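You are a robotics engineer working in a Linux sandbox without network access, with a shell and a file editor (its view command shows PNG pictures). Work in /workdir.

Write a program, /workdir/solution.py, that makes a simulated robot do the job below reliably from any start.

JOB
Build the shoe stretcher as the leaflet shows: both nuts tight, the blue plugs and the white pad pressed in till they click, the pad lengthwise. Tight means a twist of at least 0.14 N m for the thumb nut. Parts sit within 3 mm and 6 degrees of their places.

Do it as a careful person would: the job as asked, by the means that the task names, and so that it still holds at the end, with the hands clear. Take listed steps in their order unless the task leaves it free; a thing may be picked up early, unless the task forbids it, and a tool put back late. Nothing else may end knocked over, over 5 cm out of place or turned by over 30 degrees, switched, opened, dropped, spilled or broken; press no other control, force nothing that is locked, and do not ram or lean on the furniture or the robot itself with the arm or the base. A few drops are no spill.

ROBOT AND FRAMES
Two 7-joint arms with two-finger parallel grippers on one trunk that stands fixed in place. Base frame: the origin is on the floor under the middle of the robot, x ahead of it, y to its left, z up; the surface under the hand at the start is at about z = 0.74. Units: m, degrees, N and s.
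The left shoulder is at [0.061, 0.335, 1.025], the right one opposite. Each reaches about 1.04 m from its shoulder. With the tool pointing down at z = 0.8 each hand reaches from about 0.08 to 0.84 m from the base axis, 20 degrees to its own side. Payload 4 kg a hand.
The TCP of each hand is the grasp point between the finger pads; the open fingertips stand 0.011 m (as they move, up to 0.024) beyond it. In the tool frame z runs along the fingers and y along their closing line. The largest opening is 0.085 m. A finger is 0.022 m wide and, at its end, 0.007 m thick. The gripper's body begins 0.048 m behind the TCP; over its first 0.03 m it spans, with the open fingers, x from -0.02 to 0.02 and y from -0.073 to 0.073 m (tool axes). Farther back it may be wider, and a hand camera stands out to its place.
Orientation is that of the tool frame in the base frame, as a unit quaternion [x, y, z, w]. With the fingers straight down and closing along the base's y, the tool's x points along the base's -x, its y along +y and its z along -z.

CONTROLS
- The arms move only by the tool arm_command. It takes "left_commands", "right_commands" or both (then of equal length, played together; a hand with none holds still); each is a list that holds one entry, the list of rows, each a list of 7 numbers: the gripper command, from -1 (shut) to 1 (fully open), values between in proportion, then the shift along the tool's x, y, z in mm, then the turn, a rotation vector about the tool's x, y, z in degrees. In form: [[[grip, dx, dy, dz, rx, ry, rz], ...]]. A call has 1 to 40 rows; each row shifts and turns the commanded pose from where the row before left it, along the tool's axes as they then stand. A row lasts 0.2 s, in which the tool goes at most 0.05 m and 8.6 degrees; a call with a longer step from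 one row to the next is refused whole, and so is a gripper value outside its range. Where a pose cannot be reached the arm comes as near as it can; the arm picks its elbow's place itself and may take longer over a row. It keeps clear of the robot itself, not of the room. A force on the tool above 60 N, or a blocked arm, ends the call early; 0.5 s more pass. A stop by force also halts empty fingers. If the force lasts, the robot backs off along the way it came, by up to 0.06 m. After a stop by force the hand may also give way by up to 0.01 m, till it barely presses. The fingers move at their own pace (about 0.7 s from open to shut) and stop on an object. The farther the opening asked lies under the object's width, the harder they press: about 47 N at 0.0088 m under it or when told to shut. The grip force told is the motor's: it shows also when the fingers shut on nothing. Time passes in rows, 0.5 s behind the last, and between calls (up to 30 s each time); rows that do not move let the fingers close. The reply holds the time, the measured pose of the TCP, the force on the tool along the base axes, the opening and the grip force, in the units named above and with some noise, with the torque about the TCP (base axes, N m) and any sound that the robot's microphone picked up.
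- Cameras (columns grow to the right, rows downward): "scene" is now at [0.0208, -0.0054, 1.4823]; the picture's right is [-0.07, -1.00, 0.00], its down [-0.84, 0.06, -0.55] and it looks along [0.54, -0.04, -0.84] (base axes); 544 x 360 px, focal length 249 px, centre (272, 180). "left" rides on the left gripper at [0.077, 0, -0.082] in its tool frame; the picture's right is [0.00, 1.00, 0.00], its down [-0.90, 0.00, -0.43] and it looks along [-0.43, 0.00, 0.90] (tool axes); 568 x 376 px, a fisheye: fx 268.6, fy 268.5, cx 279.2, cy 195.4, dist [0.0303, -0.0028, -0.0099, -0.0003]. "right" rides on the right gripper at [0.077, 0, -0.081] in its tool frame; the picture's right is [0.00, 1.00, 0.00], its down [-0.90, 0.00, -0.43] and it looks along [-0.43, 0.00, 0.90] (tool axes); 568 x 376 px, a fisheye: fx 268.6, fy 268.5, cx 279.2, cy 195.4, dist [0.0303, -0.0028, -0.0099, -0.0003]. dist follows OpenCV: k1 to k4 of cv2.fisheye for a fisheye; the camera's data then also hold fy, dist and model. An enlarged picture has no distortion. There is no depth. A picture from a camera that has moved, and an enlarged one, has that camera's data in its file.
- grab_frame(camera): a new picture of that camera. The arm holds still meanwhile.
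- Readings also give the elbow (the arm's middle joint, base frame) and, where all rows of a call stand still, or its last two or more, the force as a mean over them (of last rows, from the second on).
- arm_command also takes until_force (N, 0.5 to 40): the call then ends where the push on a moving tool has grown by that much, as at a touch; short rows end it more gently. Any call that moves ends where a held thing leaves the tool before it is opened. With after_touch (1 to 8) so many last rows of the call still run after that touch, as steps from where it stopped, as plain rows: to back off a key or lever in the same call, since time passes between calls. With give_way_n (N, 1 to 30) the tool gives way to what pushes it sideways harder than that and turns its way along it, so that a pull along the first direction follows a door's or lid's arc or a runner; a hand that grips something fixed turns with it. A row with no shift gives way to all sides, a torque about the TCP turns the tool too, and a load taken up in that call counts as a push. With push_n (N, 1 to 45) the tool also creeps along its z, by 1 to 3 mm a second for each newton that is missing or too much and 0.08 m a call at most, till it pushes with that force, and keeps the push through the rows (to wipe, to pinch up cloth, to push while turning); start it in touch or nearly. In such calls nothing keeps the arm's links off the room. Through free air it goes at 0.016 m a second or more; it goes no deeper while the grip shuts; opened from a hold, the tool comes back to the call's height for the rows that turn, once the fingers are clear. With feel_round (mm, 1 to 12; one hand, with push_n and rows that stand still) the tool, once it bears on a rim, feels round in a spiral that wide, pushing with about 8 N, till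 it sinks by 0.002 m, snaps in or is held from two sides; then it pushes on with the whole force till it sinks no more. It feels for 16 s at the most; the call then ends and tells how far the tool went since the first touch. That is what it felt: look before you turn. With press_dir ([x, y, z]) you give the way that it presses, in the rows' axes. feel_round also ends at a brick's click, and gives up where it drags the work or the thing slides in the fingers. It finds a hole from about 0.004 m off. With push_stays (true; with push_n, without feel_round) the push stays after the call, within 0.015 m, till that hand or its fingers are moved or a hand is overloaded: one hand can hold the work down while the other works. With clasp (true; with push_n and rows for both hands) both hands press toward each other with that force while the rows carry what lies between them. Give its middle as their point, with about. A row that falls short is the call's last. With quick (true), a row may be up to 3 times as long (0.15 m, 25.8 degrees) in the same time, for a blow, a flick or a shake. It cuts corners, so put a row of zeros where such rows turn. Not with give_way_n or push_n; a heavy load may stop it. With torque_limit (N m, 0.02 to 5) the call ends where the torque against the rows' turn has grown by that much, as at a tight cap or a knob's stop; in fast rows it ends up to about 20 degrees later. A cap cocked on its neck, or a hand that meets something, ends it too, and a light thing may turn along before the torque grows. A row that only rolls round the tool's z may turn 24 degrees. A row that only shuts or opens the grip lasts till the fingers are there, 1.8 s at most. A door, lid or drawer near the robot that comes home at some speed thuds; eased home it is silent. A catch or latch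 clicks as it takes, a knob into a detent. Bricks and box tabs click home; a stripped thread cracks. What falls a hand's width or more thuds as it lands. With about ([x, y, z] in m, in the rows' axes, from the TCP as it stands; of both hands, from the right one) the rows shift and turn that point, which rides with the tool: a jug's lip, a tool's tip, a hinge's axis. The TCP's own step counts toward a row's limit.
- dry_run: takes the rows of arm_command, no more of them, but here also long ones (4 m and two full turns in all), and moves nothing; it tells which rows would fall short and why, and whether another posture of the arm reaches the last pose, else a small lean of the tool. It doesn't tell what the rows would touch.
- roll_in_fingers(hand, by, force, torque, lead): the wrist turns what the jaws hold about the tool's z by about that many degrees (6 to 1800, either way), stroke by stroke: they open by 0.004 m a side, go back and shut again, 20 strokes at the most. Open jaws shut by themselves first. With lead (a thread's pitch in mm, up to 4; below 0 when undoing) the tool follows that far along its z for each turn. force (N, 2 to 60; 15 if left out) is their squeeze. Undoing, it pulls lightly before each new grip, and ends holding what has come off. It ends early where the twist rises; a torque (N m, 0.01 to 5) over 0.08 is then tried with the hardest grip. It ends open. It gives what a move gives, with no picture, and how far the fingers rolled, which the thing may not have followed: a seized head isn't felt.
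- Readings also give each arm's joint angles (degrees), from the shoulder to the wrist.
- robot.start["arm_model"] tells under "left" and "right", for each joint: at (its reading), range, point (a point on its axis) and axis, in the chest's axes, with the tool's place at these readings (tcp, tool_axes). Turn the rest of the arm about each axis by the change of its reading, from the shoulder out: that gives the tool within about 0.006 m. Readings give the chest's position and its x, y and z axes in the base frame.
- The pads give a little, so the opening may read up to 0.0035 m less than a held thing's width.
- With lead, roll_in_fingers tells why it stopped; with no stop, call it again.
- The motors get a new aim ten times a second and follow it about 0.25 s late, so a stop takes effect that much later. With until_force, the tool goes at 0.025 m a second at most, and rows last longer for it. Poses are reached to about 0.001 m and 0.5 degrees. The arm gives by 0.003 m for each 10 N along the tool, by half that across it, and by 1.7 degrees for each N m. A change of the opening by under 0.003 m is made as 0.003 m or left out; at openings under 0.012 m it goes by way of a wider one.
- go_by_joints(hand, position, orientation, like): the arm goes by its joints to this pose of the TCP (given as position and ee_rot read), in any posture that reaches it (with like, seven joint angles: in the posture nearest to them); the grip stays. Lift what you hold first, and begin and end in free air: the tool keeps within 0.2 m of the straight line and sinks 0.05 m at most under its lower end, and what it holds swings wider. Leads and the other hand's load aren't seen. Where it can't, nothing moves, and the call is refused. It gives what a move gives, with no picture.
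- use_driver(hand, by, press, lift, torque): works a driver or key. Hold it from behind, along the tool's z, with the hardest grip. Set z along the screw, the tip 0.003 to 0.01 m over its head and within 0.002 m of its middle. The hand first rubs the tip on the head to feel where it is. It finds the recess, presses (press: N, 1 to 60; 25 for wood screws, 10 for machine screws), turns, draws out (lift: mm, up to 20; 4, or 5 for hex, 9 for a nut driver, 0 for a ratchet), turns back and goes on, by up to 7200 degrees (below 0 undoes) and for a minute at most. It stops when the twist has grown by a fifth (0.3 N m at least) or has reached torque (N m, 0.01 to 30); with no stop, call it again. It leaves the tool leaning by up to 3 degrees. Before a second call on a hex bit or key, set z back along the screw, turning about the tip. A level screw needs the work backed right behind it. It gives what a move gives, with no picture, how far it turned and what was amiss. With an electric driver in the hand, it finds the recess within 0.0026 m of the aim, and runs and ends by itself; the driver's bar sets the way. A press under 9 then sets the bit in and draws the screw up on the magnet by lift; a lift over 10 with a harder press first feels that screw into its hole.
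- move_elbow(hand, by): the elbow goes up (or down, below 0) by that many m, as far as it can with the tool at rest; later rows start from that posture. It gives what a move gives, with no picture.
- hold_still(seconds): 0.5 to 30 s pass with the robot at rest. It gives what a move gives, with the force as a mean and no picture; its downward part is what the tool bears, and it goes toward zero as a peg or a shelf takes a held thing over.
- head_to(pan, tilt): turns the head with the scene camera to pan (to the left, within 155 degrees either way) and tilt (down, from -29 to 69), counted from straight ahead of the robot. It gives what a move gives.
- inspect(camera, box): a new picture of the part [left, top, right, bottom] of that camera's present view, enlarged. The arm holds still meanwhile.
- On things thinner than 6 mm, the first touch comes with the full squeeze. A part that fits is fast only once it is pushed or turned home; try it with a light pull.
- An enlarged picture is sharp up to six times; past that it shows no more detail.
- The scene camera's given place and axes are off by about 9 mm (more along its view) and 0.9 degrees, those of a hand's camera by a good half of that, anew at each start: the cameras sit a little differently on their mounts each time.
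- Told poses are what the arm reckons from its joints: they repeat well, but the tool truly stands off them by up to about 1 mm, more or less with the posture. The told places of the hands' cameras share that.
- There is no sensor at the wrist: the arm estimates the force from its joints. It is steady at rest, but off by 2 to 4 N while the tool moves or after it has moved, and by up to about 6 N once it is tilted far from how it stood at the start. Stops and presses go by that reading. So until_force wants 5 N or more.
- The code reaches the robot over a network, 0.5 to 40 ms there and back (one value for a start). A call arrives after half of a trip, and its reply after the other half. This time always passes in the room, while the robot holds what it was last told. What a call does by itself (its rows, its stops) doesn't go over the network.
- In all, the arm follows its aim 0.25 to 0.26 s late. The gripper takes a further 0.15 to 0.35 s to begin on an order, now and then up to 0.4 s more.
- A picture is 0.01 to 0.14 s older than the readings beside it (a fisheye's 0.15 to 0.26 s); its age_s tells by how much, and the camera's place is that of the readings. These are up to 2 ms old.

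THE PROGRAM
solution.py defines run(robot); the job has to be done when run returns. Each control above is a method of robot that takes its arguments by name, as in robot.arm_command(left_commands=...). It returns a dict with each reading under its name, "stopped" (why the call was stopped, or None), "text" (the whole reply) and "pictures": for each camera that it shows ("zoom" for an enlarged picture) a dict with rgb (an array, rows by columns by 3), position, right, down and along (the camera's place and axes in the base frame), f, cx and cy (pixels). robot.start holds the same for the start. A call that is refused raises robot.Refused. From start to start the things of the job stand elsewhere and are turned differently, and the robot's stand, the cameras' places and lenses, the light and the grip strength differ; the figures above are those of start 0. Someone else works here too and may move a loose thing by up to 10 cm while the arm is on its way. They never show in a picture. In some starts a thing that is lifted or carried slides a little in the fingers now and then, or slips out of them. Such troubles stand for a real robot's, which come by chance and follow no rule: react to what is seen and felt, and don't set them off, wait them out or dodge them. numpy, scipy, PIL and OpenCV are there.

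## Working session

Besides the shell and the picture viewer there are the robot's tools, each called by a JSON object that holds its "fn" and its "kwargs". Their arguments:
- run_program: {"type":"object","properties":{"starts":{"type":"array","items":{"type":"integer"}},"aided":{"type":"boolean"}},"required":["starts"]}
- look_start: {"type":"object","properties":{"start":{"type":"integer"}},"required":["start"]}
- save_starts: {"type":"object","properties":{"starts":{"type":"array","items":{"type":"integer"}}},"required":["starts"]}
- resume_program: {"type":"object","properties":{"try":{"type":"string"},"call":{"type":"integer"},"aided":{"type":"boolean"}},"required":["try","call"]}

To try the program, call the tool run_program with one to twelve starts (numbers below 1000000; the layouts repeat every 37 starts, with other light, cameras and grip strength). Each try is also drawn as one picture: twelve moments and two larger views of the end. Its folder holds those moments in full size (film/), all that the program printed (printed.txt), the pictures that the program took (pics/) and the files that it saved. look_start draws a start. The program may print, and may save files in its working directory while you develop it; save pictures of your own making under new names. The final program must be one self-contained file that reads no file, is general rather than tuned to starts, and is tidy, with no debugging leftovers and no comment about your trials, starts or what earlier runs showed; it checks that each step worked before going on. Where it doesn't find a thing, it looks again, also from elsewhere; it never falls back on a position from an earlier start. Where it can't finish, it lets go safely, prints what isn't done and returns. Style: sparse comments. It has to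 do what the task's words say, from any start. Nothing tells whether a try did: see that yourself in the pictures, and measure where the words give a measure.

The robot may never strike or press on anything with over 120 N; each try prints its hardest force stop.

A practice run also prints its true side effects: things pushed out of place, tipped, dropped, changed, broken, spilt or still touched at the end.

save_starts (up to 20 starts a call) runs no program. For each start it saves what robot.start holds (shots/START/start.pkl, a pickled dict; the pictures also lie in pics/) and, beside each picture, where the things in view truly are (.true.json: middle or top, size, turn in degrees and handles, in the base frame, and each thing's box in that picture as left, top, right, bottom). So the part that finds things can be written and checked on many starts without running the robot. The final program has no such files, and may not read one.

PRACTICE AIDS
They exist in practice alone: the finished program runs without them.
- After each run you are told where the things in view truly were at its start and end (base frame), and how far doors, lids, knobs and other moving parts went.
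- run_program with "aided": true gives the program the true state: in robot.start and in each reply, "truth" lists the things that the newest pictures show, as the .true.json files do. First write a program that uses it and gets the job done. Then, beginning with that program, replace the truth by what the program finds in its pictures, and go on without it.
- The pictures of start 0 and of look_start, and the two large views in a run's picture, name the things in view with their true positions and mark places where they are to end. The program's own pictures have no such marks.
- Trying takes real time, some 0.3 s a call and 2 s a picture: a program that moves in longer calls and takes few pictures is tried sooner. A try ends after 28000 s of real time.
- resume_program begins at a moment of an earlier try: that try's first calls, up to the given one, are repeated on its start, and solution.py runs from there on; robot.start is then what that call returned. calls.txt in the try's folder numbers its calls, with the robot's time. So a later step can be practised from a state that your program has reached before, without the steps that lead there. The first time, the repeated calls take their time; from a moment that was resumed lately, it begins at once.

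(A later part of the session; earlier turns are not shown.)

View /workdir/v/a.png

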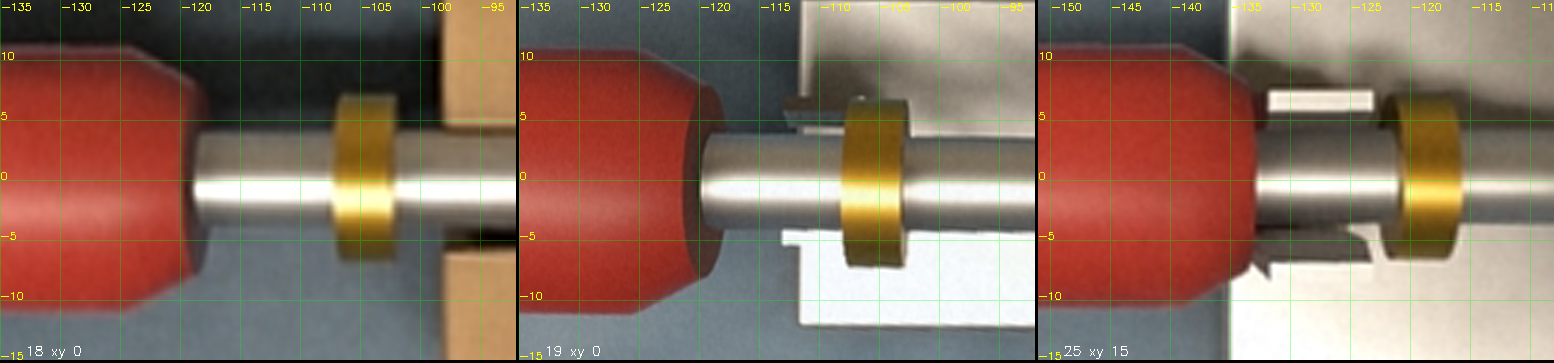

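```bash
cd /workdir && ls && wc -l src/*.py dev/*.py
```

```text
__pycache__
build.sh
dev
dev0.py
exp_base.py
log.sh
mont.py
pics
quiet.py
resume.sh
runs
shots
solution.py
src
start0
tr.py
v
   79 src/a_base.py
   57 src/b_kin.py
  174 src/c_vision.py
  225 src/d_shapes.py
  201 src/e_world.py
  132 src/f_hand.py
  240 src/g_plan.py
  258 src/h_job.py
   50 dev/ba.py
   20 dev/e1.py
   19 dev/e2.py
   18 dev/e3.py
    7 dev/e4.py
   15 dev/e5.py
   46 dev/fing.py
  121 dev/mock.py
   48 dev/rec.py
    3 dev/show.py
   19 dev/t_world.py
   47 dev/tools.py
 1779 total
```

```bash
cd /workdir && cat src/a_base.py src/b_kin.py src/c_vision.py
```

```text
import collections
import functools
import itertools

import cv2
import numpy as np
from scipy import ndimage
from scipy.spatial import ConvexHull, cKDTree
from scipy.spatial.transform import Rotation

# Lengths are in mm, angles in degrees; poses are 4 x 4 matrices.
TABLE = 740.0
HANDS = ("left", "right")
X, Y, Z = np.eye(3)


class Trouble(Exception):
    """A step went wrong; it may be tried again."""


def unit(v):
    v = np.asarray(v, float)
    return v / np.maximum(np.linalg.norm(v, axis=-1, keepdims=True), 1e-12)


def shift(x=0.0, y=0.0, z=0.0):
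    T = np.eye(4)
    T[:3, 3] = x, y, z
    return T


def turn(axis, degrees=1.0):
    T = np.eye(4)
    T[:3, :3] = cv2.Rodrigues(np.radians(np.asarray(axis, float) * degrees))[0]
    return T


def frame(origin, y, z):
    T = shift(*origin)
    T[:3, :3] = np.column_stack([np.cross(y, z), y, z])
    return T


def inv(T):
    return np.linalg.inv(T)


def apply(T, points):
    return np.asarray(points, float) @ T[:3, :3].T + T[:3, 3]


def rotvec(T):
    return Rotation.from_matrix(T[:3, :3]).as_rotvec(degrees=True)


def gap(A, B):
    return np.linalg.norm(A[:3, 3] - B[:3, 3]), np.linalg.norm(rotvec(inv(A) @ B))


def angle(a, b):
    return np.degrees(np.arccos(np.clip(unit(a) @ unit(b), -1, 1)))


def swing(a, b):
    return turn(unit(np.cross(a, b)), angle(a, b))


def heading(v):
    return np.degrees(np.arctan2(v[1], v[0]))


def wrap(degrees):
    return (degrees + 180) % 360 - 180


def pointing_down(position, yaw):
    return shift(*position) @ turn(Z, yaw) @ turn(X, 180)


# ---------------------------------------------------------------- arms

UPPER_ARM, FOREARM, WRIST = 420.8, 314.3, 309.5
LIMITS = np.array([175.0, 126.0, 175.0, 145.0, 175.0, 117.0, 175.0])
SIDE = {"left": 1, "right": -1}
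JOINT_SIGNS = {"left": np.array([-1, 1, 1, 1, 1, 1, 1]), "right": np.array([1, 1, -1, 1, -1, 1, -1])}
SWIVELS = np.arange(-100.0, 101.0, 5.0)


def shoulder(hand):
    return np.array([60.0, 330.0 * SIDE[hand], 1024.8])


def zyz(R, sign):
    return np.degrees(np.stack([np.arctan2(sign * R[:, 1, 2], sign * R[:, 0, 2]),
                                sign * np.arccos(np.clip(R[:, 2, 2], -1, 1)),
                                np.arctan2(sign * R[:, 2, 1], -sign * R[:, 2, 0])], 1))


def postures(hand, T):
    """Joint angles that give tool pose T, for each elbow swivel, with a cost (inf where unusable)."""
    S = shoulder(hand)
    span = T[:3, 3] - WRIST * T[:3, 2] - S
    d = np.linalg.norm(span)
    n = len(SWIVELS)
    if not 265 < d < 724:
        return np.zeros((n, 7)), np.full(n, np.inf)
    u = span / d
    up = unit(Z - u * u[2])
    out = np.outer(np.cos(np.radians(SWIVELS)), up) + np.outer(np.sin(np.radians(SWIVELS)), np.cross(up, u) * SIDE[hand])
    along = (d * d + UPPER_ARM ** 2 - FOREARM ** 2) / (2 * d)
    elbow = u * along + out * np.sqrt(UPPER_ARM ** 2 - along ** 2)
    upper, fore = elbow / UPPER_ARM, (span - elbow) / FOREARM
    hinge = unit(np.cross(upper, fore))
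    bend = np.degrees(np.arccos((upper * fore).sum(1)))
    R3 = np.stack([np.cross(hinge, upper), hinge, upper], 2)
    R4 = np.stack([np.cross(hinge, fore), hinge, fore], 2)
    wrist = zyz(R4.transpose(0, 2, 1) @ (T[:3, :3] * [-1, -1, 1]), 1)
    q = np.column_stack([zyz(R3, 1), bend, wrist]) * JOINT_SIGNS[hand]
    room = LIMITS - np.abs(q)
    elbow += S
    cost = ((SWIVELS - 10) / 50) ** 2 + (np.clip(1 - room / 30, 0, None) ** 2).sum(1) * 3 + (max(d - 680, 0) / 35) ** 2
    cost += np.clip(1 - q[:, [1, 5]] / 25, 0, None).sum(1) ** 2 * 4
    bad = (room.min(1) < 6) | (elbow[:, 2] < TABLE + 230) | (elbow[:, 1] * SIDE[hand] > 700)
    bad |= (elbow[:, 1] * SIDE[hand] < 170) & (elbow[:, 0] < 220)
    return q, np.where(bad, np.inf, cost)


def strain(hand, T):
    return postures(hand, T)[1].min()


def best_posture(hand, T):
    q, cost = postures(hand, T)
    return q[cost.argmin()]


# ---------------------------------------------------------------- pictures

CAMERA_AXES = frame([0, 0, 0], unit([-0.9028, 0, -0.43]), unit([-0.43, 0, 0.9028]))

# Weights on log RGB; each tone falls from the inside of an edge to its outside.
TONES = {"dark": (-0.33, -0.34, -0.33), "warm": (1.0, 0.0, -1.0), "blue": (-1.0, -0.4, 1.4), "red": (1.0, -1.0, 0.0),
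         "pale": (1.6, 0.0, -1.2), "light": (0.33, 0.34, 0.33)}


class View:
    def __init__(self, picture, camera, tool, width):
        self.rgb = np.asarray(picture["rgb"])
        self.f, self.centre = picture["f"], np.array([picture["cx"], picture["cy"]]) - 0.5
        self.camera, self.tool, self.width = camera, tool, width
        self.log = np.log(self.rgb.astype(np.float32) + 12)
        self.cache = {}

    @property
    def eye(self):
        return self.camera[:3, 3]

    def project(self, points):
        c = (points - self.eye) @ self.camera[:3, :3]
        return c[..., :2] / np.maximum(c[..., 2:], 1.0) * self.f + self.centre

    def on_plane(self, pixels, z):
        ray = (np.asarray(pixels, float) - self.centre) / self.f @ self.camera[:3, :2].T + self.camera[:3, 2]
        return self.eye + ray * (z - self.eye[2]) / np.minimum(ray[..., 2:], -1e-3)

    def scale(self, point):
        return self.f / max((point - self.eye) @ self.camera[:3, 2], 20.0)

    def holds(self, pixels, margin=3):
        return ((pixels > margin) & (pixels < np.array(self.rgb.shape[1::-1]) - 1 - margin)).all(-1)

    def tone(self, name, blur):
        key = name, round(blur * 2) / 2
        if key not in self.cache:
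            self.cache[key] = cv2.GaussianBlur(self.log @ np.float32(TONES[name]), (0, 0), max(key[1], 0.8))
        return self.cache[key]

    def fall(self, name, pixels, normals, blur):
        """How far the tone drops across each pixel along its normal."""
        step = normals * max(1.3 * blur, 1.5)
        flat = [(pixels + s).reshape(-1, pixels.shape[-2], 2).astype(np.float32) for s in (-step, step)]
        inner, outer = (cv2.remap(self.tone(name, blur), f, None, cv2.INTER_LINEAR, borderMode=cv2.BORDER_REPLICATE)
                        for f in flat)
        return (inner - outer).reshape(pixels.shape[:-1])


def in_picture(view, T, edges):
    """Pixels and outward normals of edge samples (rows of point, tangent, outward) under pose T."""
    points = apply(T, edges[:, 0])
    pixels = view.project(points)
    normals = unit(view.project(points + 0.1 * edges[:, 1] @ T[:3, :3].T) - pixels)[:, ::-1] * [1, -1]
    outward = view.project(points + 0.1 * edges[:, 2] @ T[:3, :3].T) - pixels
    return points, pixels, normals * np.sign((normals * outward).sum(1))[:, None]


def sweep(outline, views, T, offsets, blur_mm):
    """Score the outline at pose T moved by each offset."""
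    total, count = np.zeros(len(offsets)), 0
    for view in views:
        for tone, edges in outline(view, T):
            if len(edges):
                points, _, normals = in_picture(view, T, edges)
                pixels = view.project(points + offsets[:, None])
                fall = view.fall(tone, pixels, normals, blur_mm * view.scale(points.mean(0)))
                total += (np.tanh(fall / 0.35) * view.holds(pixels)).sum(1)
                count += len(edges)
    return total / max(count, 1)


def nudged(T, step, pivot):
    return shift(*(pivot + step[:3])) @ turn(step[3:]) @ shift(*-pivot) @ T


def edge_errors(outline, views, T, pivot, reach):
    """For each visible edge sample: its distance to the edge in the picture, its contrast and its Jacobian."""
    rows = [np.zeros((0, 9))]
    for view in views:
        for tone, edges in outline(view, T):
            points, pixels, normals = in_picture(view, T, edges)
            keep = view.holds(pixels)
            if not keep.any():
                continue
            points, pixels, normals = points[keep], pixels[keep], normals[keep]
            scale = view.scale(points.mean(0))
            span = max(reach * scale, 2.5)
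            steps = np.linspace(-span, span, 61)
            fall = view.fall(tone, pixels[:, None] + normals[:, None] * steps[:, None], normals[:, None], max(1.0, span / 20))
            best = (fall * (1 - 0.4 * (steps / span) ** 2)).argmax(1)
            contrast = fall[np.arange(len(best)), best] * (best % 60 > 0)
            moves = np.concatenate([np.broadcast_to(np.eye(3), (len(points), 3, 3)),
                                    np.radians(np.cross(np.eye(3), (points - pivot)[:, None]))], 1)
            slope = ((view.project(points[:, None] + 0.01 * moves) - pixels[:, None]) * normals[:, None]).sum(2) * 100
            rows.append(np.column_stack([steps[best] / scale, contrast, np.full(len(best), scale), slope / scale]))
    rows = np.concatenate(rows)
    return rows[:, 0], rows[:, 1], rows[:, 2], rows[:, 3:]


def refine(outline, views, T, slack, reaches=(4, 2, 1, 0.7), pivot=None):
    """Pull an outline onto the pictures' edges. Returns the pose and the share of the outline that is confirmed."""
    start, total = T, np.zeros(6)
    pivot = T[:3, 3] if pivot is None else pivot
    stiffness = np.diag(1 / np.square(slack, dtype=float))
    share = 0.0
    for reach in reaches:
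        error, contrast, scale, slope = edge_errors(outline, views, T, pivot + total[:3], reach)
        if len(error) < 10:
            return T, 0.0
        trust = np.clip(contrast / 0.2, 0, 1) ** 2 * min(1.0, 40 / len(error)) / 0.15 ** 2
        step = np.zeros(6)
        for width in np.geomspace(reach, reach / 5, 6):
            weight = trust / (1 + ((error - slope @ step) / np.maximum(width, 0.6 / scale)) ** 2) ** 2
            step = np.linalg.solve(slope.T * weight @ slope + stiffness, slope.T @ (weight * error) - stiffness @ total)
        total += step
        T = nudged(start, total, pivot)
        share = np.mean((np.abs(error - slope @ step) < np.maximum(0.5, 1.3 / scale)) & (contrast > 0.06))
    return T, share


def grid(*axes):
    return np.array(list(itertools.product(*axes)), float)


def line_edge(a, b, outward, count):
    a, b = np.array(a, float), np.array(b, float)
    return np.array([[a + (b - a) * t, unit(b - a), outward] for t in np.linspace(0, 1, count)])


# ---------------------------------------------------------------- the gripper

OPEN = 85.2
FINGER_BOXES = 12

# Edges of a fingertip: x across, y outward from the pad's face, z from the tip.
FINGER_EDGES = np.concatenate([line_edge(*edge, 12) for edge in (
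    ((-6, 0.19, 0.34), (6, 0.19, 0.34), (0, -1, 1)),
    ((-10.93, 0.19, -6), (-10.93, 0.19, -35), (-1, -1, 0)),
    ((10.09, 1.5, -1.65), (10.09, 6, -1.65), (1, 0, 1)),
    ((11.13, 6.79, -5), (11.13, 6.79, -10), (1, 1, 0)),
    ((11.13, 6.79, -14), (11.13, 6.79, -35), (-1, -1, 0)),
    ((-11.18, 0.5, -37.1), (-11.18, 2.8, -37.1), (-1, 0, -1)),
    ((10.92, 2, -37.1), (10.92, 6, -37.1), (0, 0, 1)),
    ((7.16, 13.76, -25), (7.16, 13.76, -34), (1, 1, 0)))])


def fingertip(width):
    """How far the fingertips stand beyond the TCP at this opening."""
    return np.sqrt(57.49 ** 2 - (width / 2 - 5.7) ** 2) - 33.0


def finger_outline(view, T):
    edges = FINGER_EDGES.copy()
    edges[:, 0] += [0, view.width / 2, fingertip(view.width)]
    return [("dark", np.concatenate([edges, edges * [1, -1, 1]]))]


def gripper_boxes(width):
    """The hand as boxes in the tool frame, each a low and a high corner: the two pads, the rest of the fingers, the body."""
    y, z = width / 2, fingertip(width)
    fingers = [((-11, y, z - 37), (11, y + 7, z)),
               ((-7.5, y + 7, z - 19), (7.5, y + 11, z - 12)),
               ((-7.5, y + 7, z - 42), (7.5, y + 14, z - 19)),
               ((-17, y + 1, z - 58), (17, y + 20, z - 42)),
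               ((-12, y + 14, z - 66), (12, y + 36, z - 46)),
               ((-20, min(y, 22), -95), (20, max(y + 32, 60), z - 58))]
    boxes = [box for low, high in fingers
             for box in ((low, high), ((low[0], -high[1], low[2]), (high[0], -low[1], high[2])))]
    return np.array(boxes + [((-20, -40, -100), (20, 40, -48)), ((-38, -42, -150), (38, 42, -78)), ((30, -20, -125), (102, 20, -72)),
                             ((-47, -47, -330), (47, 47, -140)), ((0, -48, -180), (80, 48, -135))], float)
```

```bash
cd /workdir && cat src/d_shapes.py src/e_world.py
```

```text
# ---------------------------------------------------------------- shapes

def ray_span(planes, eye, points):
    """Where the rays from eye (0) to points (1) enter and leave a convex body."""
    rate = (points - eye) @ planes[:, :3].T
    with np.errstate(divide="ignore", invalid="ignore"):
        t = -(planes[:, :3] @ eye + planes[:, 3]) / rate
    return np.where(rate < 0, t, 0).max(1), np.where(rate >= 0, t, np.inf).min(1)


def behind_boxes(boxes, eye, points):
    t = (boxes[:, :, None] - eye) / (points - eye + 1e-9)
    enter, leave = t.min(1).max(2), t.max(1).min(2)
    return ((enter < leave) & (enter < 1) & (leave > 0)).any(0)


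class Solid:
    """A convex body. With a tone, its silhouette is looked for in pictures."""

    def __init__(self, points, tone=None):
        hull = ConvexHull(points)
        self.tone, self.corners, self.faces = tone, hull.points[hull.vertices], hull.points[hull.simplices]
        self.planes = np.unique(hull.equations.round(4), axis=0)
        folds = [(i, j, np.delete(hull.simplices[i], k)) for i, row in enumerate(hull.neighbors) for k, j in enumerate(row)
                 if i < j and not np.allclose(hull.equations[i], hull.equations[j], atol=1e-4)]
        self.sides = np.array([hull.equations[[i, j]] for i, j, _ in folds])
        self.ends = np.array([hull.points[ends] for _, _, ends in folds])

    def rim(self, eye, spacing):
        facing = self.sides @ np.append(eye, 1) > 0
        on_rim = facing[:, 0] != facing[:, 1]
        ends, outward = self.ends[on_rim], unit(self.sides[on_rim, :, :3].sum(1))
        run = ends[:, 1] - ends[:, 0]
        across = np.cross(run, unit(ends[:, 0] - eye))
        seen = np.append(0, np.cumsum(np.linalg.norm(across, axis=1) + 1e-6))
        place = np.interp(np.arange(spacing / 2, seen[-1], spacing), seen, np.arange(len(seen)))
        k = place.astype(int)
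        outward = unit(across) * np.sign((across * outward).sum(1))[:, None]
        return np.stack([ends[k, 0] + run[k] * (place - k)[:, None], unit(run[k]), outward[k]], 1)

    def surface(self, spacing):
        points = []
        for a, b, c in self.faces:
            n = int(max(np.linalg.norm(b - a), np.linalg.norm(c - a)) / spacing) + 1
            u, v = np.nonzero(np.add.outer(np.arange(n + 1), np.arange(n + 1)) <= n)
            points.append(a + np.outer(u / n, b - a) + np.outer(v / n, c - a))
        points = np.concatenate([self.corners, *points])
        return points[np.unique((points / spacing).round(), axis=0, return_index=True)[1]]


def circle(radius, count):
    a = np.arange(count) * 2 * np.pi / count
    return radius * np.column_stack([np.cos(a), np.sin(a)])


def block(x, y, z, tone=None):
    return Solid(grid(x, y, z), tone)


def loft(outline, levels, tone=None, T=np.eye(4)):
    """A solid from an outline scaled at each level (height, x scale, y scale)."""
    return Solid(apply(T, [(x * sx, y * sy, z) for z, sx, sy in levels for x, y in outline]), tone)


def lathe(profile, tone=None, T=np.eye(4), sides=20):
    return loft(circle(1, sides), [(z, r, r) for z, r in profile], tone, T)


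def round_mark(tone, centre, radius, count=20, facing=1, hollow=False):
    out = np.column_stack([circle(1, count), np.zeros(count)])
    return tone, np.stack([centre + radius * out, np.cross(Z, out), -out if hollow else out], 1), Z * facing


def path_mark(tone, corners, z, spacing):
    """Edges along a counterclockwise path on an upward face."""
    lines = []
    for a, b in itertools.pairwise(np.array([(x, y, z) for x, y in corners], float)):
        along, count = unit(b - a), int(np.linalg.norm(b - a) / spacing) + 2
        lines.append(line_edge(a + 2 * along, b - 2 * along, np.cross(along, Z), count))
    return tone, np.concatenate(lines), Z


class Shape:
    """`rests` are the faces it can lie on, the usual one first; `spins` are the turns about z that leave it the same."""

    def __init__(self, name, colour, solids, marks=(), rests=(-Z,), spacing=3.0, spins=(0,), anchor=None):
        self.name, self.colour, self.solids, self.marks, self.spacing, self.spins = name, colour, solids, marks, spacing, spins
        self.corners = np.concatenate([solid.corners for solid in solids])
        self.centre = (self.corners.min(0) + self.corners.max(0)) / 2
        self.anchor = self.centre if anchor is None else np.array(anchor)
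        self.radius = np.linalg.norm(self.corners - self.centre, axis=1).max()
        self.cloud = np.concatenate([solid.surface(3 if self.radius < 200 else 12) for solid in solids])
        self.rests = [self.lying_on(unit(down)) for down in rests]

    def lying_on(self, down):
        T = (turn(X, 180) if down[2] > 0.999 else swing(down, -Z)) @ shift(*-self.anchor)
        return shift(0, 0, -apply(T, self.corners)[:, 2].min()) @ T

    def edges(self, eye):
        """What can be seen from eye, in the shape's frame, as (tone, samples)."""
        found = [(solid.tone, solid.rim(eye, self.spacing), solid) for solid in self.solids if solid.tone]
        found += [(tone, edges, None) for tone, edges, facing in self.marks if unit(eye - edges[0, 0]) @ facing > 0.25]
        groups = {}
        for tone, edges, owner in found:
            for solid in self.solids:
                if solid is not owner and len(self.solids) > 1:
                    enter, leave = ray_span(solid.planes, eye, edges[:, 0] + 0.7 * edges[:, 2])
                    edges = edges[(enter > leave) | ((enter > 0.995) & (owner is None))]
            groups.setdefault(tone, []).append(edges)
        return [(tone, np.concatenate(edges)) for tone, edges in groups.items()]


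ROUND = tuple(range(0, 360, 30))
STUD_X, STUD_Y, STUD_TOP, DECK = 65.0, 24.0, 62.0, 4.0
SOCKETS = ((64.0, 3.0), (108.0, -3.0))


def make_bar():
    pins = [lathe([(4, 3), (top - 2, 3), (top, 1.8)], T=shift(x, y * side), sides=10)
            for x, y, top in ((STUD_X, STUD_Y, STUD_TOP), (105, 24, 17), (-75, 14, 28)) for side in (1, -1)]
    forks = [block((x - 4, x + 4), (-7.5, 7.5), (4, 24)) for x in (-129, 93)]
    return Shape("stretcher bar", "any", [block((-135, 51), (-20, 20), (0, DECK)), block((51, 135), (-34, 34), (0, DECK))] + pins + forks,
                 [path_mark("warm", [(51.2, -21), (51.2, -33.8), (134.8, -33.8), (134.8, 33.8), (51.2, 33.8), (51.2, 21)], 3.8, 3),
                  path_mark("warm", [(50, 19.8), (-134.8, 19.8)], 3.8, 5), path_mark("warm", [(-134.8, -19.8), (50, -19.8)], 3.8, 5),
                  path_mark("warm", [(-134.8, 19.8), (-134.8, -19.8)], 3.8, 2)])


def make_spindle():
    T = turn(Y, 90)
    solids = [lathe([(-175.5, 8), (-169.5, 11), (-125.5, 11), (-119.5, 8)], "red", T),
              lathe([(-107.5, 7), (-102.5, 7)], "warm", T), lathe([(-119.5, 4), (140.5, 4)], None, T, 10),
              lathe([(140.5, 6.4), (144, 6.4), (175.5, 2.7)], "warm", T)]
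    shape = Shape("stretcher spindle", "red", solids, rests=[(0.026, 0, -1)], spacing=2, anchor=(-147.5, 0, 0))
    shape.rests.insert(0, shift(147.5, 0, 20))
    return shape


def make_toe(name, side):
    outline = [(0, 0), (0, 30), (40, 36.8), (72, 39), (98, 37), (123, 32), (143, 24), (156, 12), (160, 0)]
    levels = [(0, 0.985, 0.935), (5, 1, 1), (19, 0.99, 1), (28, 0.953, 0.955), (34, 0.89, 0.85)]
    marks = [round_mark("dark", [0, 0, 34], 3.55, 30), round_mark("dark", [0, 0, 0], 3.55, facing=-1)]
    for x, y in SOCKETS:
        marks += [round_mark("dark", [x, y * side, 34], 6.5), round_mark("dark", [x, y * side, 34], 2.9, 12)]
    return Shape(name, "wood", [loft([(x, y * side) for x, y in outline], levels, "warm", shift(-14, -16 * side))], marks,
                 rests=[-Z, -Y * side, Z, (-0.069, side, 0), -X], spacing=5)


def make_heel():
    outline = [(x, y * side) for x, y in ((29, 27), (-9.5, 28), (-23.5, 22), (-29, 12)) for side in (1, -1)]
    levels = [(z, s, s) for z, s in ((0, 0.95), (5, 1), (30, 1), (40, 0.93), (46, 0.8))]
    marks = [round_mark("dark", [0, y, z], 3.6, 24, facing) for y in (14, -14) for z, facing in ((46, 1), (0, -1))]
    return Shape("heel block", "wood", [loft(outline, levels, "warm", shift(-2.5))], marks,
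                 rests=[-Z, Z, X, (0.026, 1, 0), (0.026, -1, 0), -X])


def make_ring(name, radius, height, bore):
    marks = [round_mark(tone, [0, 0, z], r, count, facing) for z, facing in ((height, 1), (0, -1))
             for tone, r, count in (("pale", radius, 36), ("dark", bore, 18))]
    return Shape(name, "any", [lathe([(0, radius), (height, radius)], sides=24)], marks, spins=ROUND)


def make_pad():
    quarter = ((17, 0), (16.3, 4.2), (14, 7.4), (11.3, 8.9), (7.8, 9.5))
    outline = [(x * sx, y * sy) for x, y in quarter for sx in (1, -1) for sy in (1, -1)]
    levels = [(z, s, s) for z, s in ((0, 1), (8, 1), (12, 0.87), (14.5, 0.6))]
    return Shape("instep pad", "any", [loft(outline, levels, "pale"), lathe(STEM, "pale")], rests=[Z, Y, -Y], spacing=1.5, spins=(0, 180))


STEM = [(-9, 1.4), (-7, 2.5), (0, 2.5)]
BAR, SPINDLE, HEEL, PAD = make_bar(), make_spindle(), make_heel(), make_pad()
LEFT_TOE, RIGHT_TOE = make_toe("left toe half", 1), make_toe("right toe half", -1)
SPACER, NUT = make_ring("spacer ring", 8, 8, 3.6), make_ring("thumb nut", 10.75, 12, 3.3)
PLATE = Shape("link plate", "black", [block((-10.9, 10.9), (-34.9, 34.9), (0, 4.8), "dark")], spacing=2.5, spins=(0, 180))
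PLUG = Shape("pressure plug", "blue", [lathe([(0, 8), (8, 8), (11.3, 6.2), (13, 3)], "blue"), lathe(STEM, "blue")],
             rests=[X], spacing=1.2, spins=ROUND)
RACK = Shape("rack", "wood", [block((-88, 88), (-19.5, 19.5), (0, 22), "warm")], spacing=6, spins=(0, 180))
CRADLE = Shape("cradle", "wood", [block((-16, 16), y, (0, 10), "warm") for y in ((-15, -9), (9, 15))], spacing=2, spins=(0, 180))
REST = Shape("spindle rest", "wood", [block((x - 8, x + 8), (-18, 18), (0, 21)) for x in (-93, 111)] + [block((-93, 111), (-7, 7), (0, 4))])
LEAFLET = Shape("leaflet", "any", [Solid([(x, y, z) for x, z in ((0, 0), (96, 265), (193, 0)) for y in (-210, 210)])],
                [("pale", np.concatenate([line_edge((0, -205, 0), (0, 205, 0), -X, 40)]
                                         + [line_edge((2, y, 5), (33, y, 90), Y * y / 210, 12) for y in (-210, 210)]), unit([-1, 0, 1]))])


class Thing:
    """`seat` is its pose in the bar's frame once it is part of the stretcher."""

    def __init__(self, shape, pose):
        self.shape, self.pose = shape, pose
        self.seat = None

    @property
    def centre(self):
        return apply(self.pose, self.shape.centre)

    @property
    def cloud(self):
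        return apply(self.pose, self.shape.cloud)

    @property
    def corners(self):
        return apply(self.pose, self.shape.corners)

    def hides(self, eye, points):
        if not (np.linalg.norm(np.cross(unit(points - eye), self.centre - eye), axis=1) < self.shape.radius).any():
            return False
        back = inv(self.pose)
        spans = [ray_span(solid.planes, apply(back, eye), apply(back, points)) for solid in self.shape.solids]
        return np.any([(enter < leave) & (enter < 1) for enter, leave in spans], 0)


def outline_of(shape, screens=()):
    """The outline of a shape as far as the fingers and the things in `screens` leave it visible."""
    def outline(view, T):
        back, boxes = inv(view.tool), gripper_boxes(view.width)[:FINGER_BOXES + 2]
        groups = []
        for tone, edges in shape.edges(apply(inv(T), view.eye)):
            points = apply(T, edges[:, 0] + edges[:, 2])
            hidden = behind_boxes(boxes, apply(back, view.eye), apply(back, points))
            for thing in screens:
                hidden |= thing.hides(view.eye, points)
            groups.append((tone, edges[~hidden]))
        return groups
    return outline


# ---------------------------------------------------------------- what lies where

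KIT = {SPINDLE: 1, BAR: 1, RACK: 1, LEFT_TOE: 1, RIGHT_TOE: 1, HEEL: 1, PLATE: 1, CRADLE: 1, PAD: 1, NUT: 2, SPACER: 2, PLUG: 3}
FIXTURES = (RACK, CRADLE, REST, LEAFLET)
LYING = (15, 15, 0.1, 0.02, 0.02, 15)


def colour_masks(view):
    warm, blue, red, light = (view.tone(name, 1) for name in ("warm", "blue", "red", "light"))
    cool = warm < np.percentile(warm, 45)
    warm, blue, red, light = (tone - np.median(tone[cool]) for tone in (warm, blue, red, light))
    return {"table": (abs(warm) < 0.1) & (abs(red) < 0.08), "any": warm > 0.11, "wood": warm > 0.4, "red": red > 0.6,
            "black": (warm > 0.08) & (light < -0.25), "blue": blue > 0.3}


def cover(view, bodies, margin=1):
    """The pixels covered by convex bodies, each given by its corners."""
    mask = np.zeros(view.rgb.shape[:2], np.uint8)
    for corners in bodies:
        if ((corners - view.eye) @ view.camera[:3, 2]).max() > 0:
            cv2.fillConvexPoly(mask, cv2.convexHull(view.project(corners).round().astype(np.int32)), 1)
    return cv2.dilate(mask, np.ones((2 * margin + 1,) * 2)) > 0


def silhouette(shape, T, view):
    """The pixels that a shape's main solids cover, and their area were the picture boundless."""
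    bodies = [apply(T, solid.corners) for solid in shape.solids[:2]]
    return cover(view, bodies, 0), sum(ConvexHull(view.project(corners)).volume for corners in bodies)


def blobs(mask):
    count, labels = cv2.connectedComponents(cv2.morphologyEx(mask.astype(np.uint8), cv2.MORPH_OPEN, np.ones((3, 3))))
    sizes = np.bincount(labels.ravel())
    return [np.argwhere(labels == k)[:, ::-1] for k in range(1, count) if sizes[k] > 40]


def in_sight(shape, T, view, screens=()):
    """The part of a shape's outline that this view can show."""
    shown = sum(view.holds(view.project(apply(T, edges[:, 0]))).sum() for _, edges in outline_of(shape, screens)(view, T))
    return shown / max(sum(len(edges) for _, edges in shape.edges(apply(inv(T), view.eye))), 1)


def outline_of_work(parts, screens=()):
    """The joint outline of fitted parts, in the bar's frame."""
    def outline(view, T):
        posed = [Thing(part.shape, T @ part.seat) for part in parts]
        return [(tone, edges @ part.seat[:3, :3].T + np.outer(X, part.seat[:3, 3])) for part, thing in zip(parts, posed)
                for tone, edges in outline_of(part.shape, [*screens, *(set(posed) - {thing})])(view, thing.pose)]
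    return outline


def turned(T, centre, axis, angles):
    return [nudged(T, np.append([0, 0, 0], axis * degrees), centre) for degrees in angles]


def best_fit(outline, views, poses, offsets, blur, slack, tries=3, pivot=None):
    """Sweep each pose over the offsets, then refine the most promising."""
    scores = np.array([sweep(outline, views, T, offsets, blur) for T in poses])
    starts = [shift(*offsets[scores[k].argmax()]) @ poses[k] for k in np.argsort(-scores.max(1))[:tries]]
    reaches = 2.5 * blur, 1.5 * blur, blur, 0.7, 0.5
    return max((refine(outline, views, T, slack, reaches, pivot) for T in starts), key=lambda fit: fit[1])


class World:
    def __init__(self):
        self.things = []
        self.table = None

    def all(self, shape):
        return [thing for thing in self.things if thing.shape is shape]

    def others(self, *left_out):
        return [thing for thing in self.things if thing not in left_out]

    def missing(self):
        return [shape for shape, count in KIT.items() if len(self.all(shape)) < count]

    def loose(self, shape):
        return [thing for thing in self.all(shape) if thing.seat is None]

    @property
    def work(self):
        """The bar and the parts fitted to it."""
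        return [thing for thing in self.things if thing.seat is not None]

    def put_work(self, T):
        for thing in self.work:
            thing.pose = T @ thing.seat

    def inside_table(self, points):
        return -(points[..., :2] @ self.table.equations[:, :2].T + self.table.equations[:, 2]).max(-1)

    def find_table(self, views):
        patches = [view.on_plane(max(found, key=len)[::7], TABLE)[:, :2]
                   for view in views if (found := blobs(ndimage.binary_erosion(colour_masks(view)["table"], iterations=2)))]
        self.table = ConvexHull(np.concatenate(patches))

    def find_leaflet(self, views):
        poses = [shift(850, 0, TABLE) @ turn(Z, yaw) for yaw in range(-42, 43, 3)]
        offsets = grid(range(-160, 200, 8), range(-400, 400, 12), [0])
        T, share = best_fit(outline_of(LEAFLET), [view for view in views if view.eye[0] > 600], poses, offsets, 6, LYING)
        if share > 0.5:
            self.things.append(Thing(LEAFLET, T))

    def unexplained(self, shape, view):
        """The pixels in which a new thing of this shape could show, and those of them that have its colour."""
        top = np.array([(*self.table.points[k], TABLE) for k in self.table.vertices])
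        bodies = [apply(thing.pose, solid.corners) for thing in self.things for solid in thing.shape.solids
                  if shape.colour in ("any", "wood") or thing.shape in (shape, LEAFLET)]
        bodies += [apply(view.tool, grid(*box.T)) for box in gripper_boxes(view.width)[:FINGER_BOXES]]
        room = cover(view, [top], 0) & ~cover(view, bodies, 2)
        return room, room & colour_masks(view)[shape.colour]

    def patches(self, shape, views):
        """Unexplained patches of about the shape's size, the likeliest first, each from two views at most."""
        found = []
        for view in views:
            for pixels in blobs(self.unexplained(shape, view)[1]):
                place = view.on_plane(pixels.mean(0), TABLE + 10) - 10 * Z
                ratio = len(pixels) / silhouette(shape, shift(*place) @ shape.rests[0], view)[1]
                if 0.3 < ratio < 8:
                    found.append((abs(np.log(ratio / 1.15)) + angle(view.eye - place, Z) / 100, place, view, pixels))
        kept = []
        for _, place, view, pixels in sorted(found, key=lambda patch: patch[0]):
            if sum(np.linalg.norm(place - other[0]) < 20 for other in kept) < 2:
                kept.append((place, view, pixels))
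        return kept[:10]

    def explain(self, shape, rest, view, pixels, views):
        """The pose in which a shape lying in this way fits a patch best, and how well."""
        lever = np.linalg.norm(shape.corners - shape.anchor, axis=1).max()
        blur = np.clip(lever / 12, 1.5, 4)
        spots = view.on_plane(pixels, TABLE + apply(rest, shape.anchor)[2]) * [1, 1, 0]
        middle = spots.mean(0)
        offsets = np.unique(((spots - middle) / blur).round(), axis=0) * blur
        offsets = offsets[np.argsort(np.linalg.norm(offsets, axis=1))[:500]]
        span = 360 / len(shape.spins) if abs(rest[2, 2]) > 0.9 else 360
        poses = [shift(*middle + Z * TABLE) @ turn(Z, yaw) @ rest for yaw in np.arange(0, span, np.degrees(2 * blur / lever))]
        T, share = best_fit(outline_of(shape), [view], poses, offsets, blur, LYING)
        if share < 0.3 or in_sight(shape, T, view) < 0.7:
            return T, 0.0
        T = self.settle(shape, T, view, views)
        room, mask = self.unexplained(shape, view)
        seen, share = refine(outline_of(shape, self.things), [view], T, LYING, (3, 3))
        inside, area = silhouette(shape, seen, view)
        around = ndimage.binary_dilation(inside, iterations=5) & ~ndimage.binary_dilation(inside, iterations=2)
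        fill = (inside & mask).sum() / max((inside & room).sum(), 0.5 * area) - 0.7 * (around & mask).sum() / max(around.sum(), 1)
        return T, fill * share

    def settle(self, shape, T, view, views):
        """Find from several views whether a thing lies on the table or on top of something."""
        outline = outline_of(shape, self.things)
        ray = view.eye - apply(T, shape.anchor)
        views = [other for other in views if in_sight(shape, T, other) > 0.5]
        flat = refine(outline, views, T, LYING)
        raised = best_fit(outline, views, [T], np.outer(np.arange(0, 56, 2), ray / ray[2]), 2, (15, 15, 5, 0.02, 0.02, 15))
        return raised[0] if raised[0][2, 3] > T[2, 3] + 3 and raised[1] > flat[1] + 0.15 else flat[0]

    def discover(self, views):
        """Look for the things that are not known: first the clear cases, then those that may have tumbled."""
        for thorough, enough in ((False, 0.75), (True, 0.5)):
            for shape in self.missing():
                fits = (self.explain(shape, rest, view, pixels, views) + (rest is shape.rests[0],)
                        for _, view, pixels in self.patches(shape, views) for rest in shape.rests[:None if thorough else 1])
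                for T, score, _ in sorted(fits, key=lambda fit: -fit[1] - 0.1 * fit[2]) if thorough else fits:
                    if score > enough and all(np.linalg.norm(apply(T, shape.centre) - thing.centre) > 12 for thing in self.things):
                        self.add(shape, T)
                    if shape not in self.missing():
                        break

    def add(self, shape, T):
        self.things.append(Thing(shape, T))
        if shape is SPINDLE and abs(T[2, 3] - TABLE - 20) < 3 and not self.all(REST):
            self.things.append(Thing(REST, T @ shift(0, 0, -20)))

    def confirm(self, thing, views):
        """Measure a loose thing near where it is thought to lie; forget it if it is not there."""
        lying = min(thing.shape.rests, key=lambda rest: angle(rest[2, :3], thing.pose[2, :3]) + abs(TABLE + rest[2, 3] - thing.pose[2, 3]))
        T, centre = thing.pose, thing.centre
        if angle(lying[2, :3], T[2, :3]) < 12 and abs(TABLE + apply(lying, thing.shape.centre)[2] - centre[2]) < 2.5:
            T = nudged(T, np.append([0, 0, 0], rotvec(swing(T[:3, :3] @ lying[2, :3], Z))), centre)
            T[2, 3] = TABLE + lying[2, 3]
        yaws = np.arange(-3, 4) * min(100 / thing.shape.radius, 10) if thing.shape not in (SPACER, NUT) else [0]
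        T, share = best_fit(outline_of(thing.shape, self.others(thing)), views, turned(T, centre, Z, yaws),
                            grid(range(-7, 8), range(-7, 8), [0]) * 1.5, 1.2, LYING, 2, centre)
        dbg('confirm',thing.shape.name,views[0].n,delta(thing.pose,T,centre),round(share,2))
        if share > 0.55:
            thing.pose = T
        else:
            self.things.remove(thing)
        return share > 0.55

    def update(self, views):
        for thing in self.others(*self.work):
            seen = [view for view in views if in_sight(thing.shape, thing.pose, view, self.others(thing)) > 0.7]
            if seen and thing.shape not in FIXTURES:
                self.confirm(thing, seen)
        self.discover(views)
```

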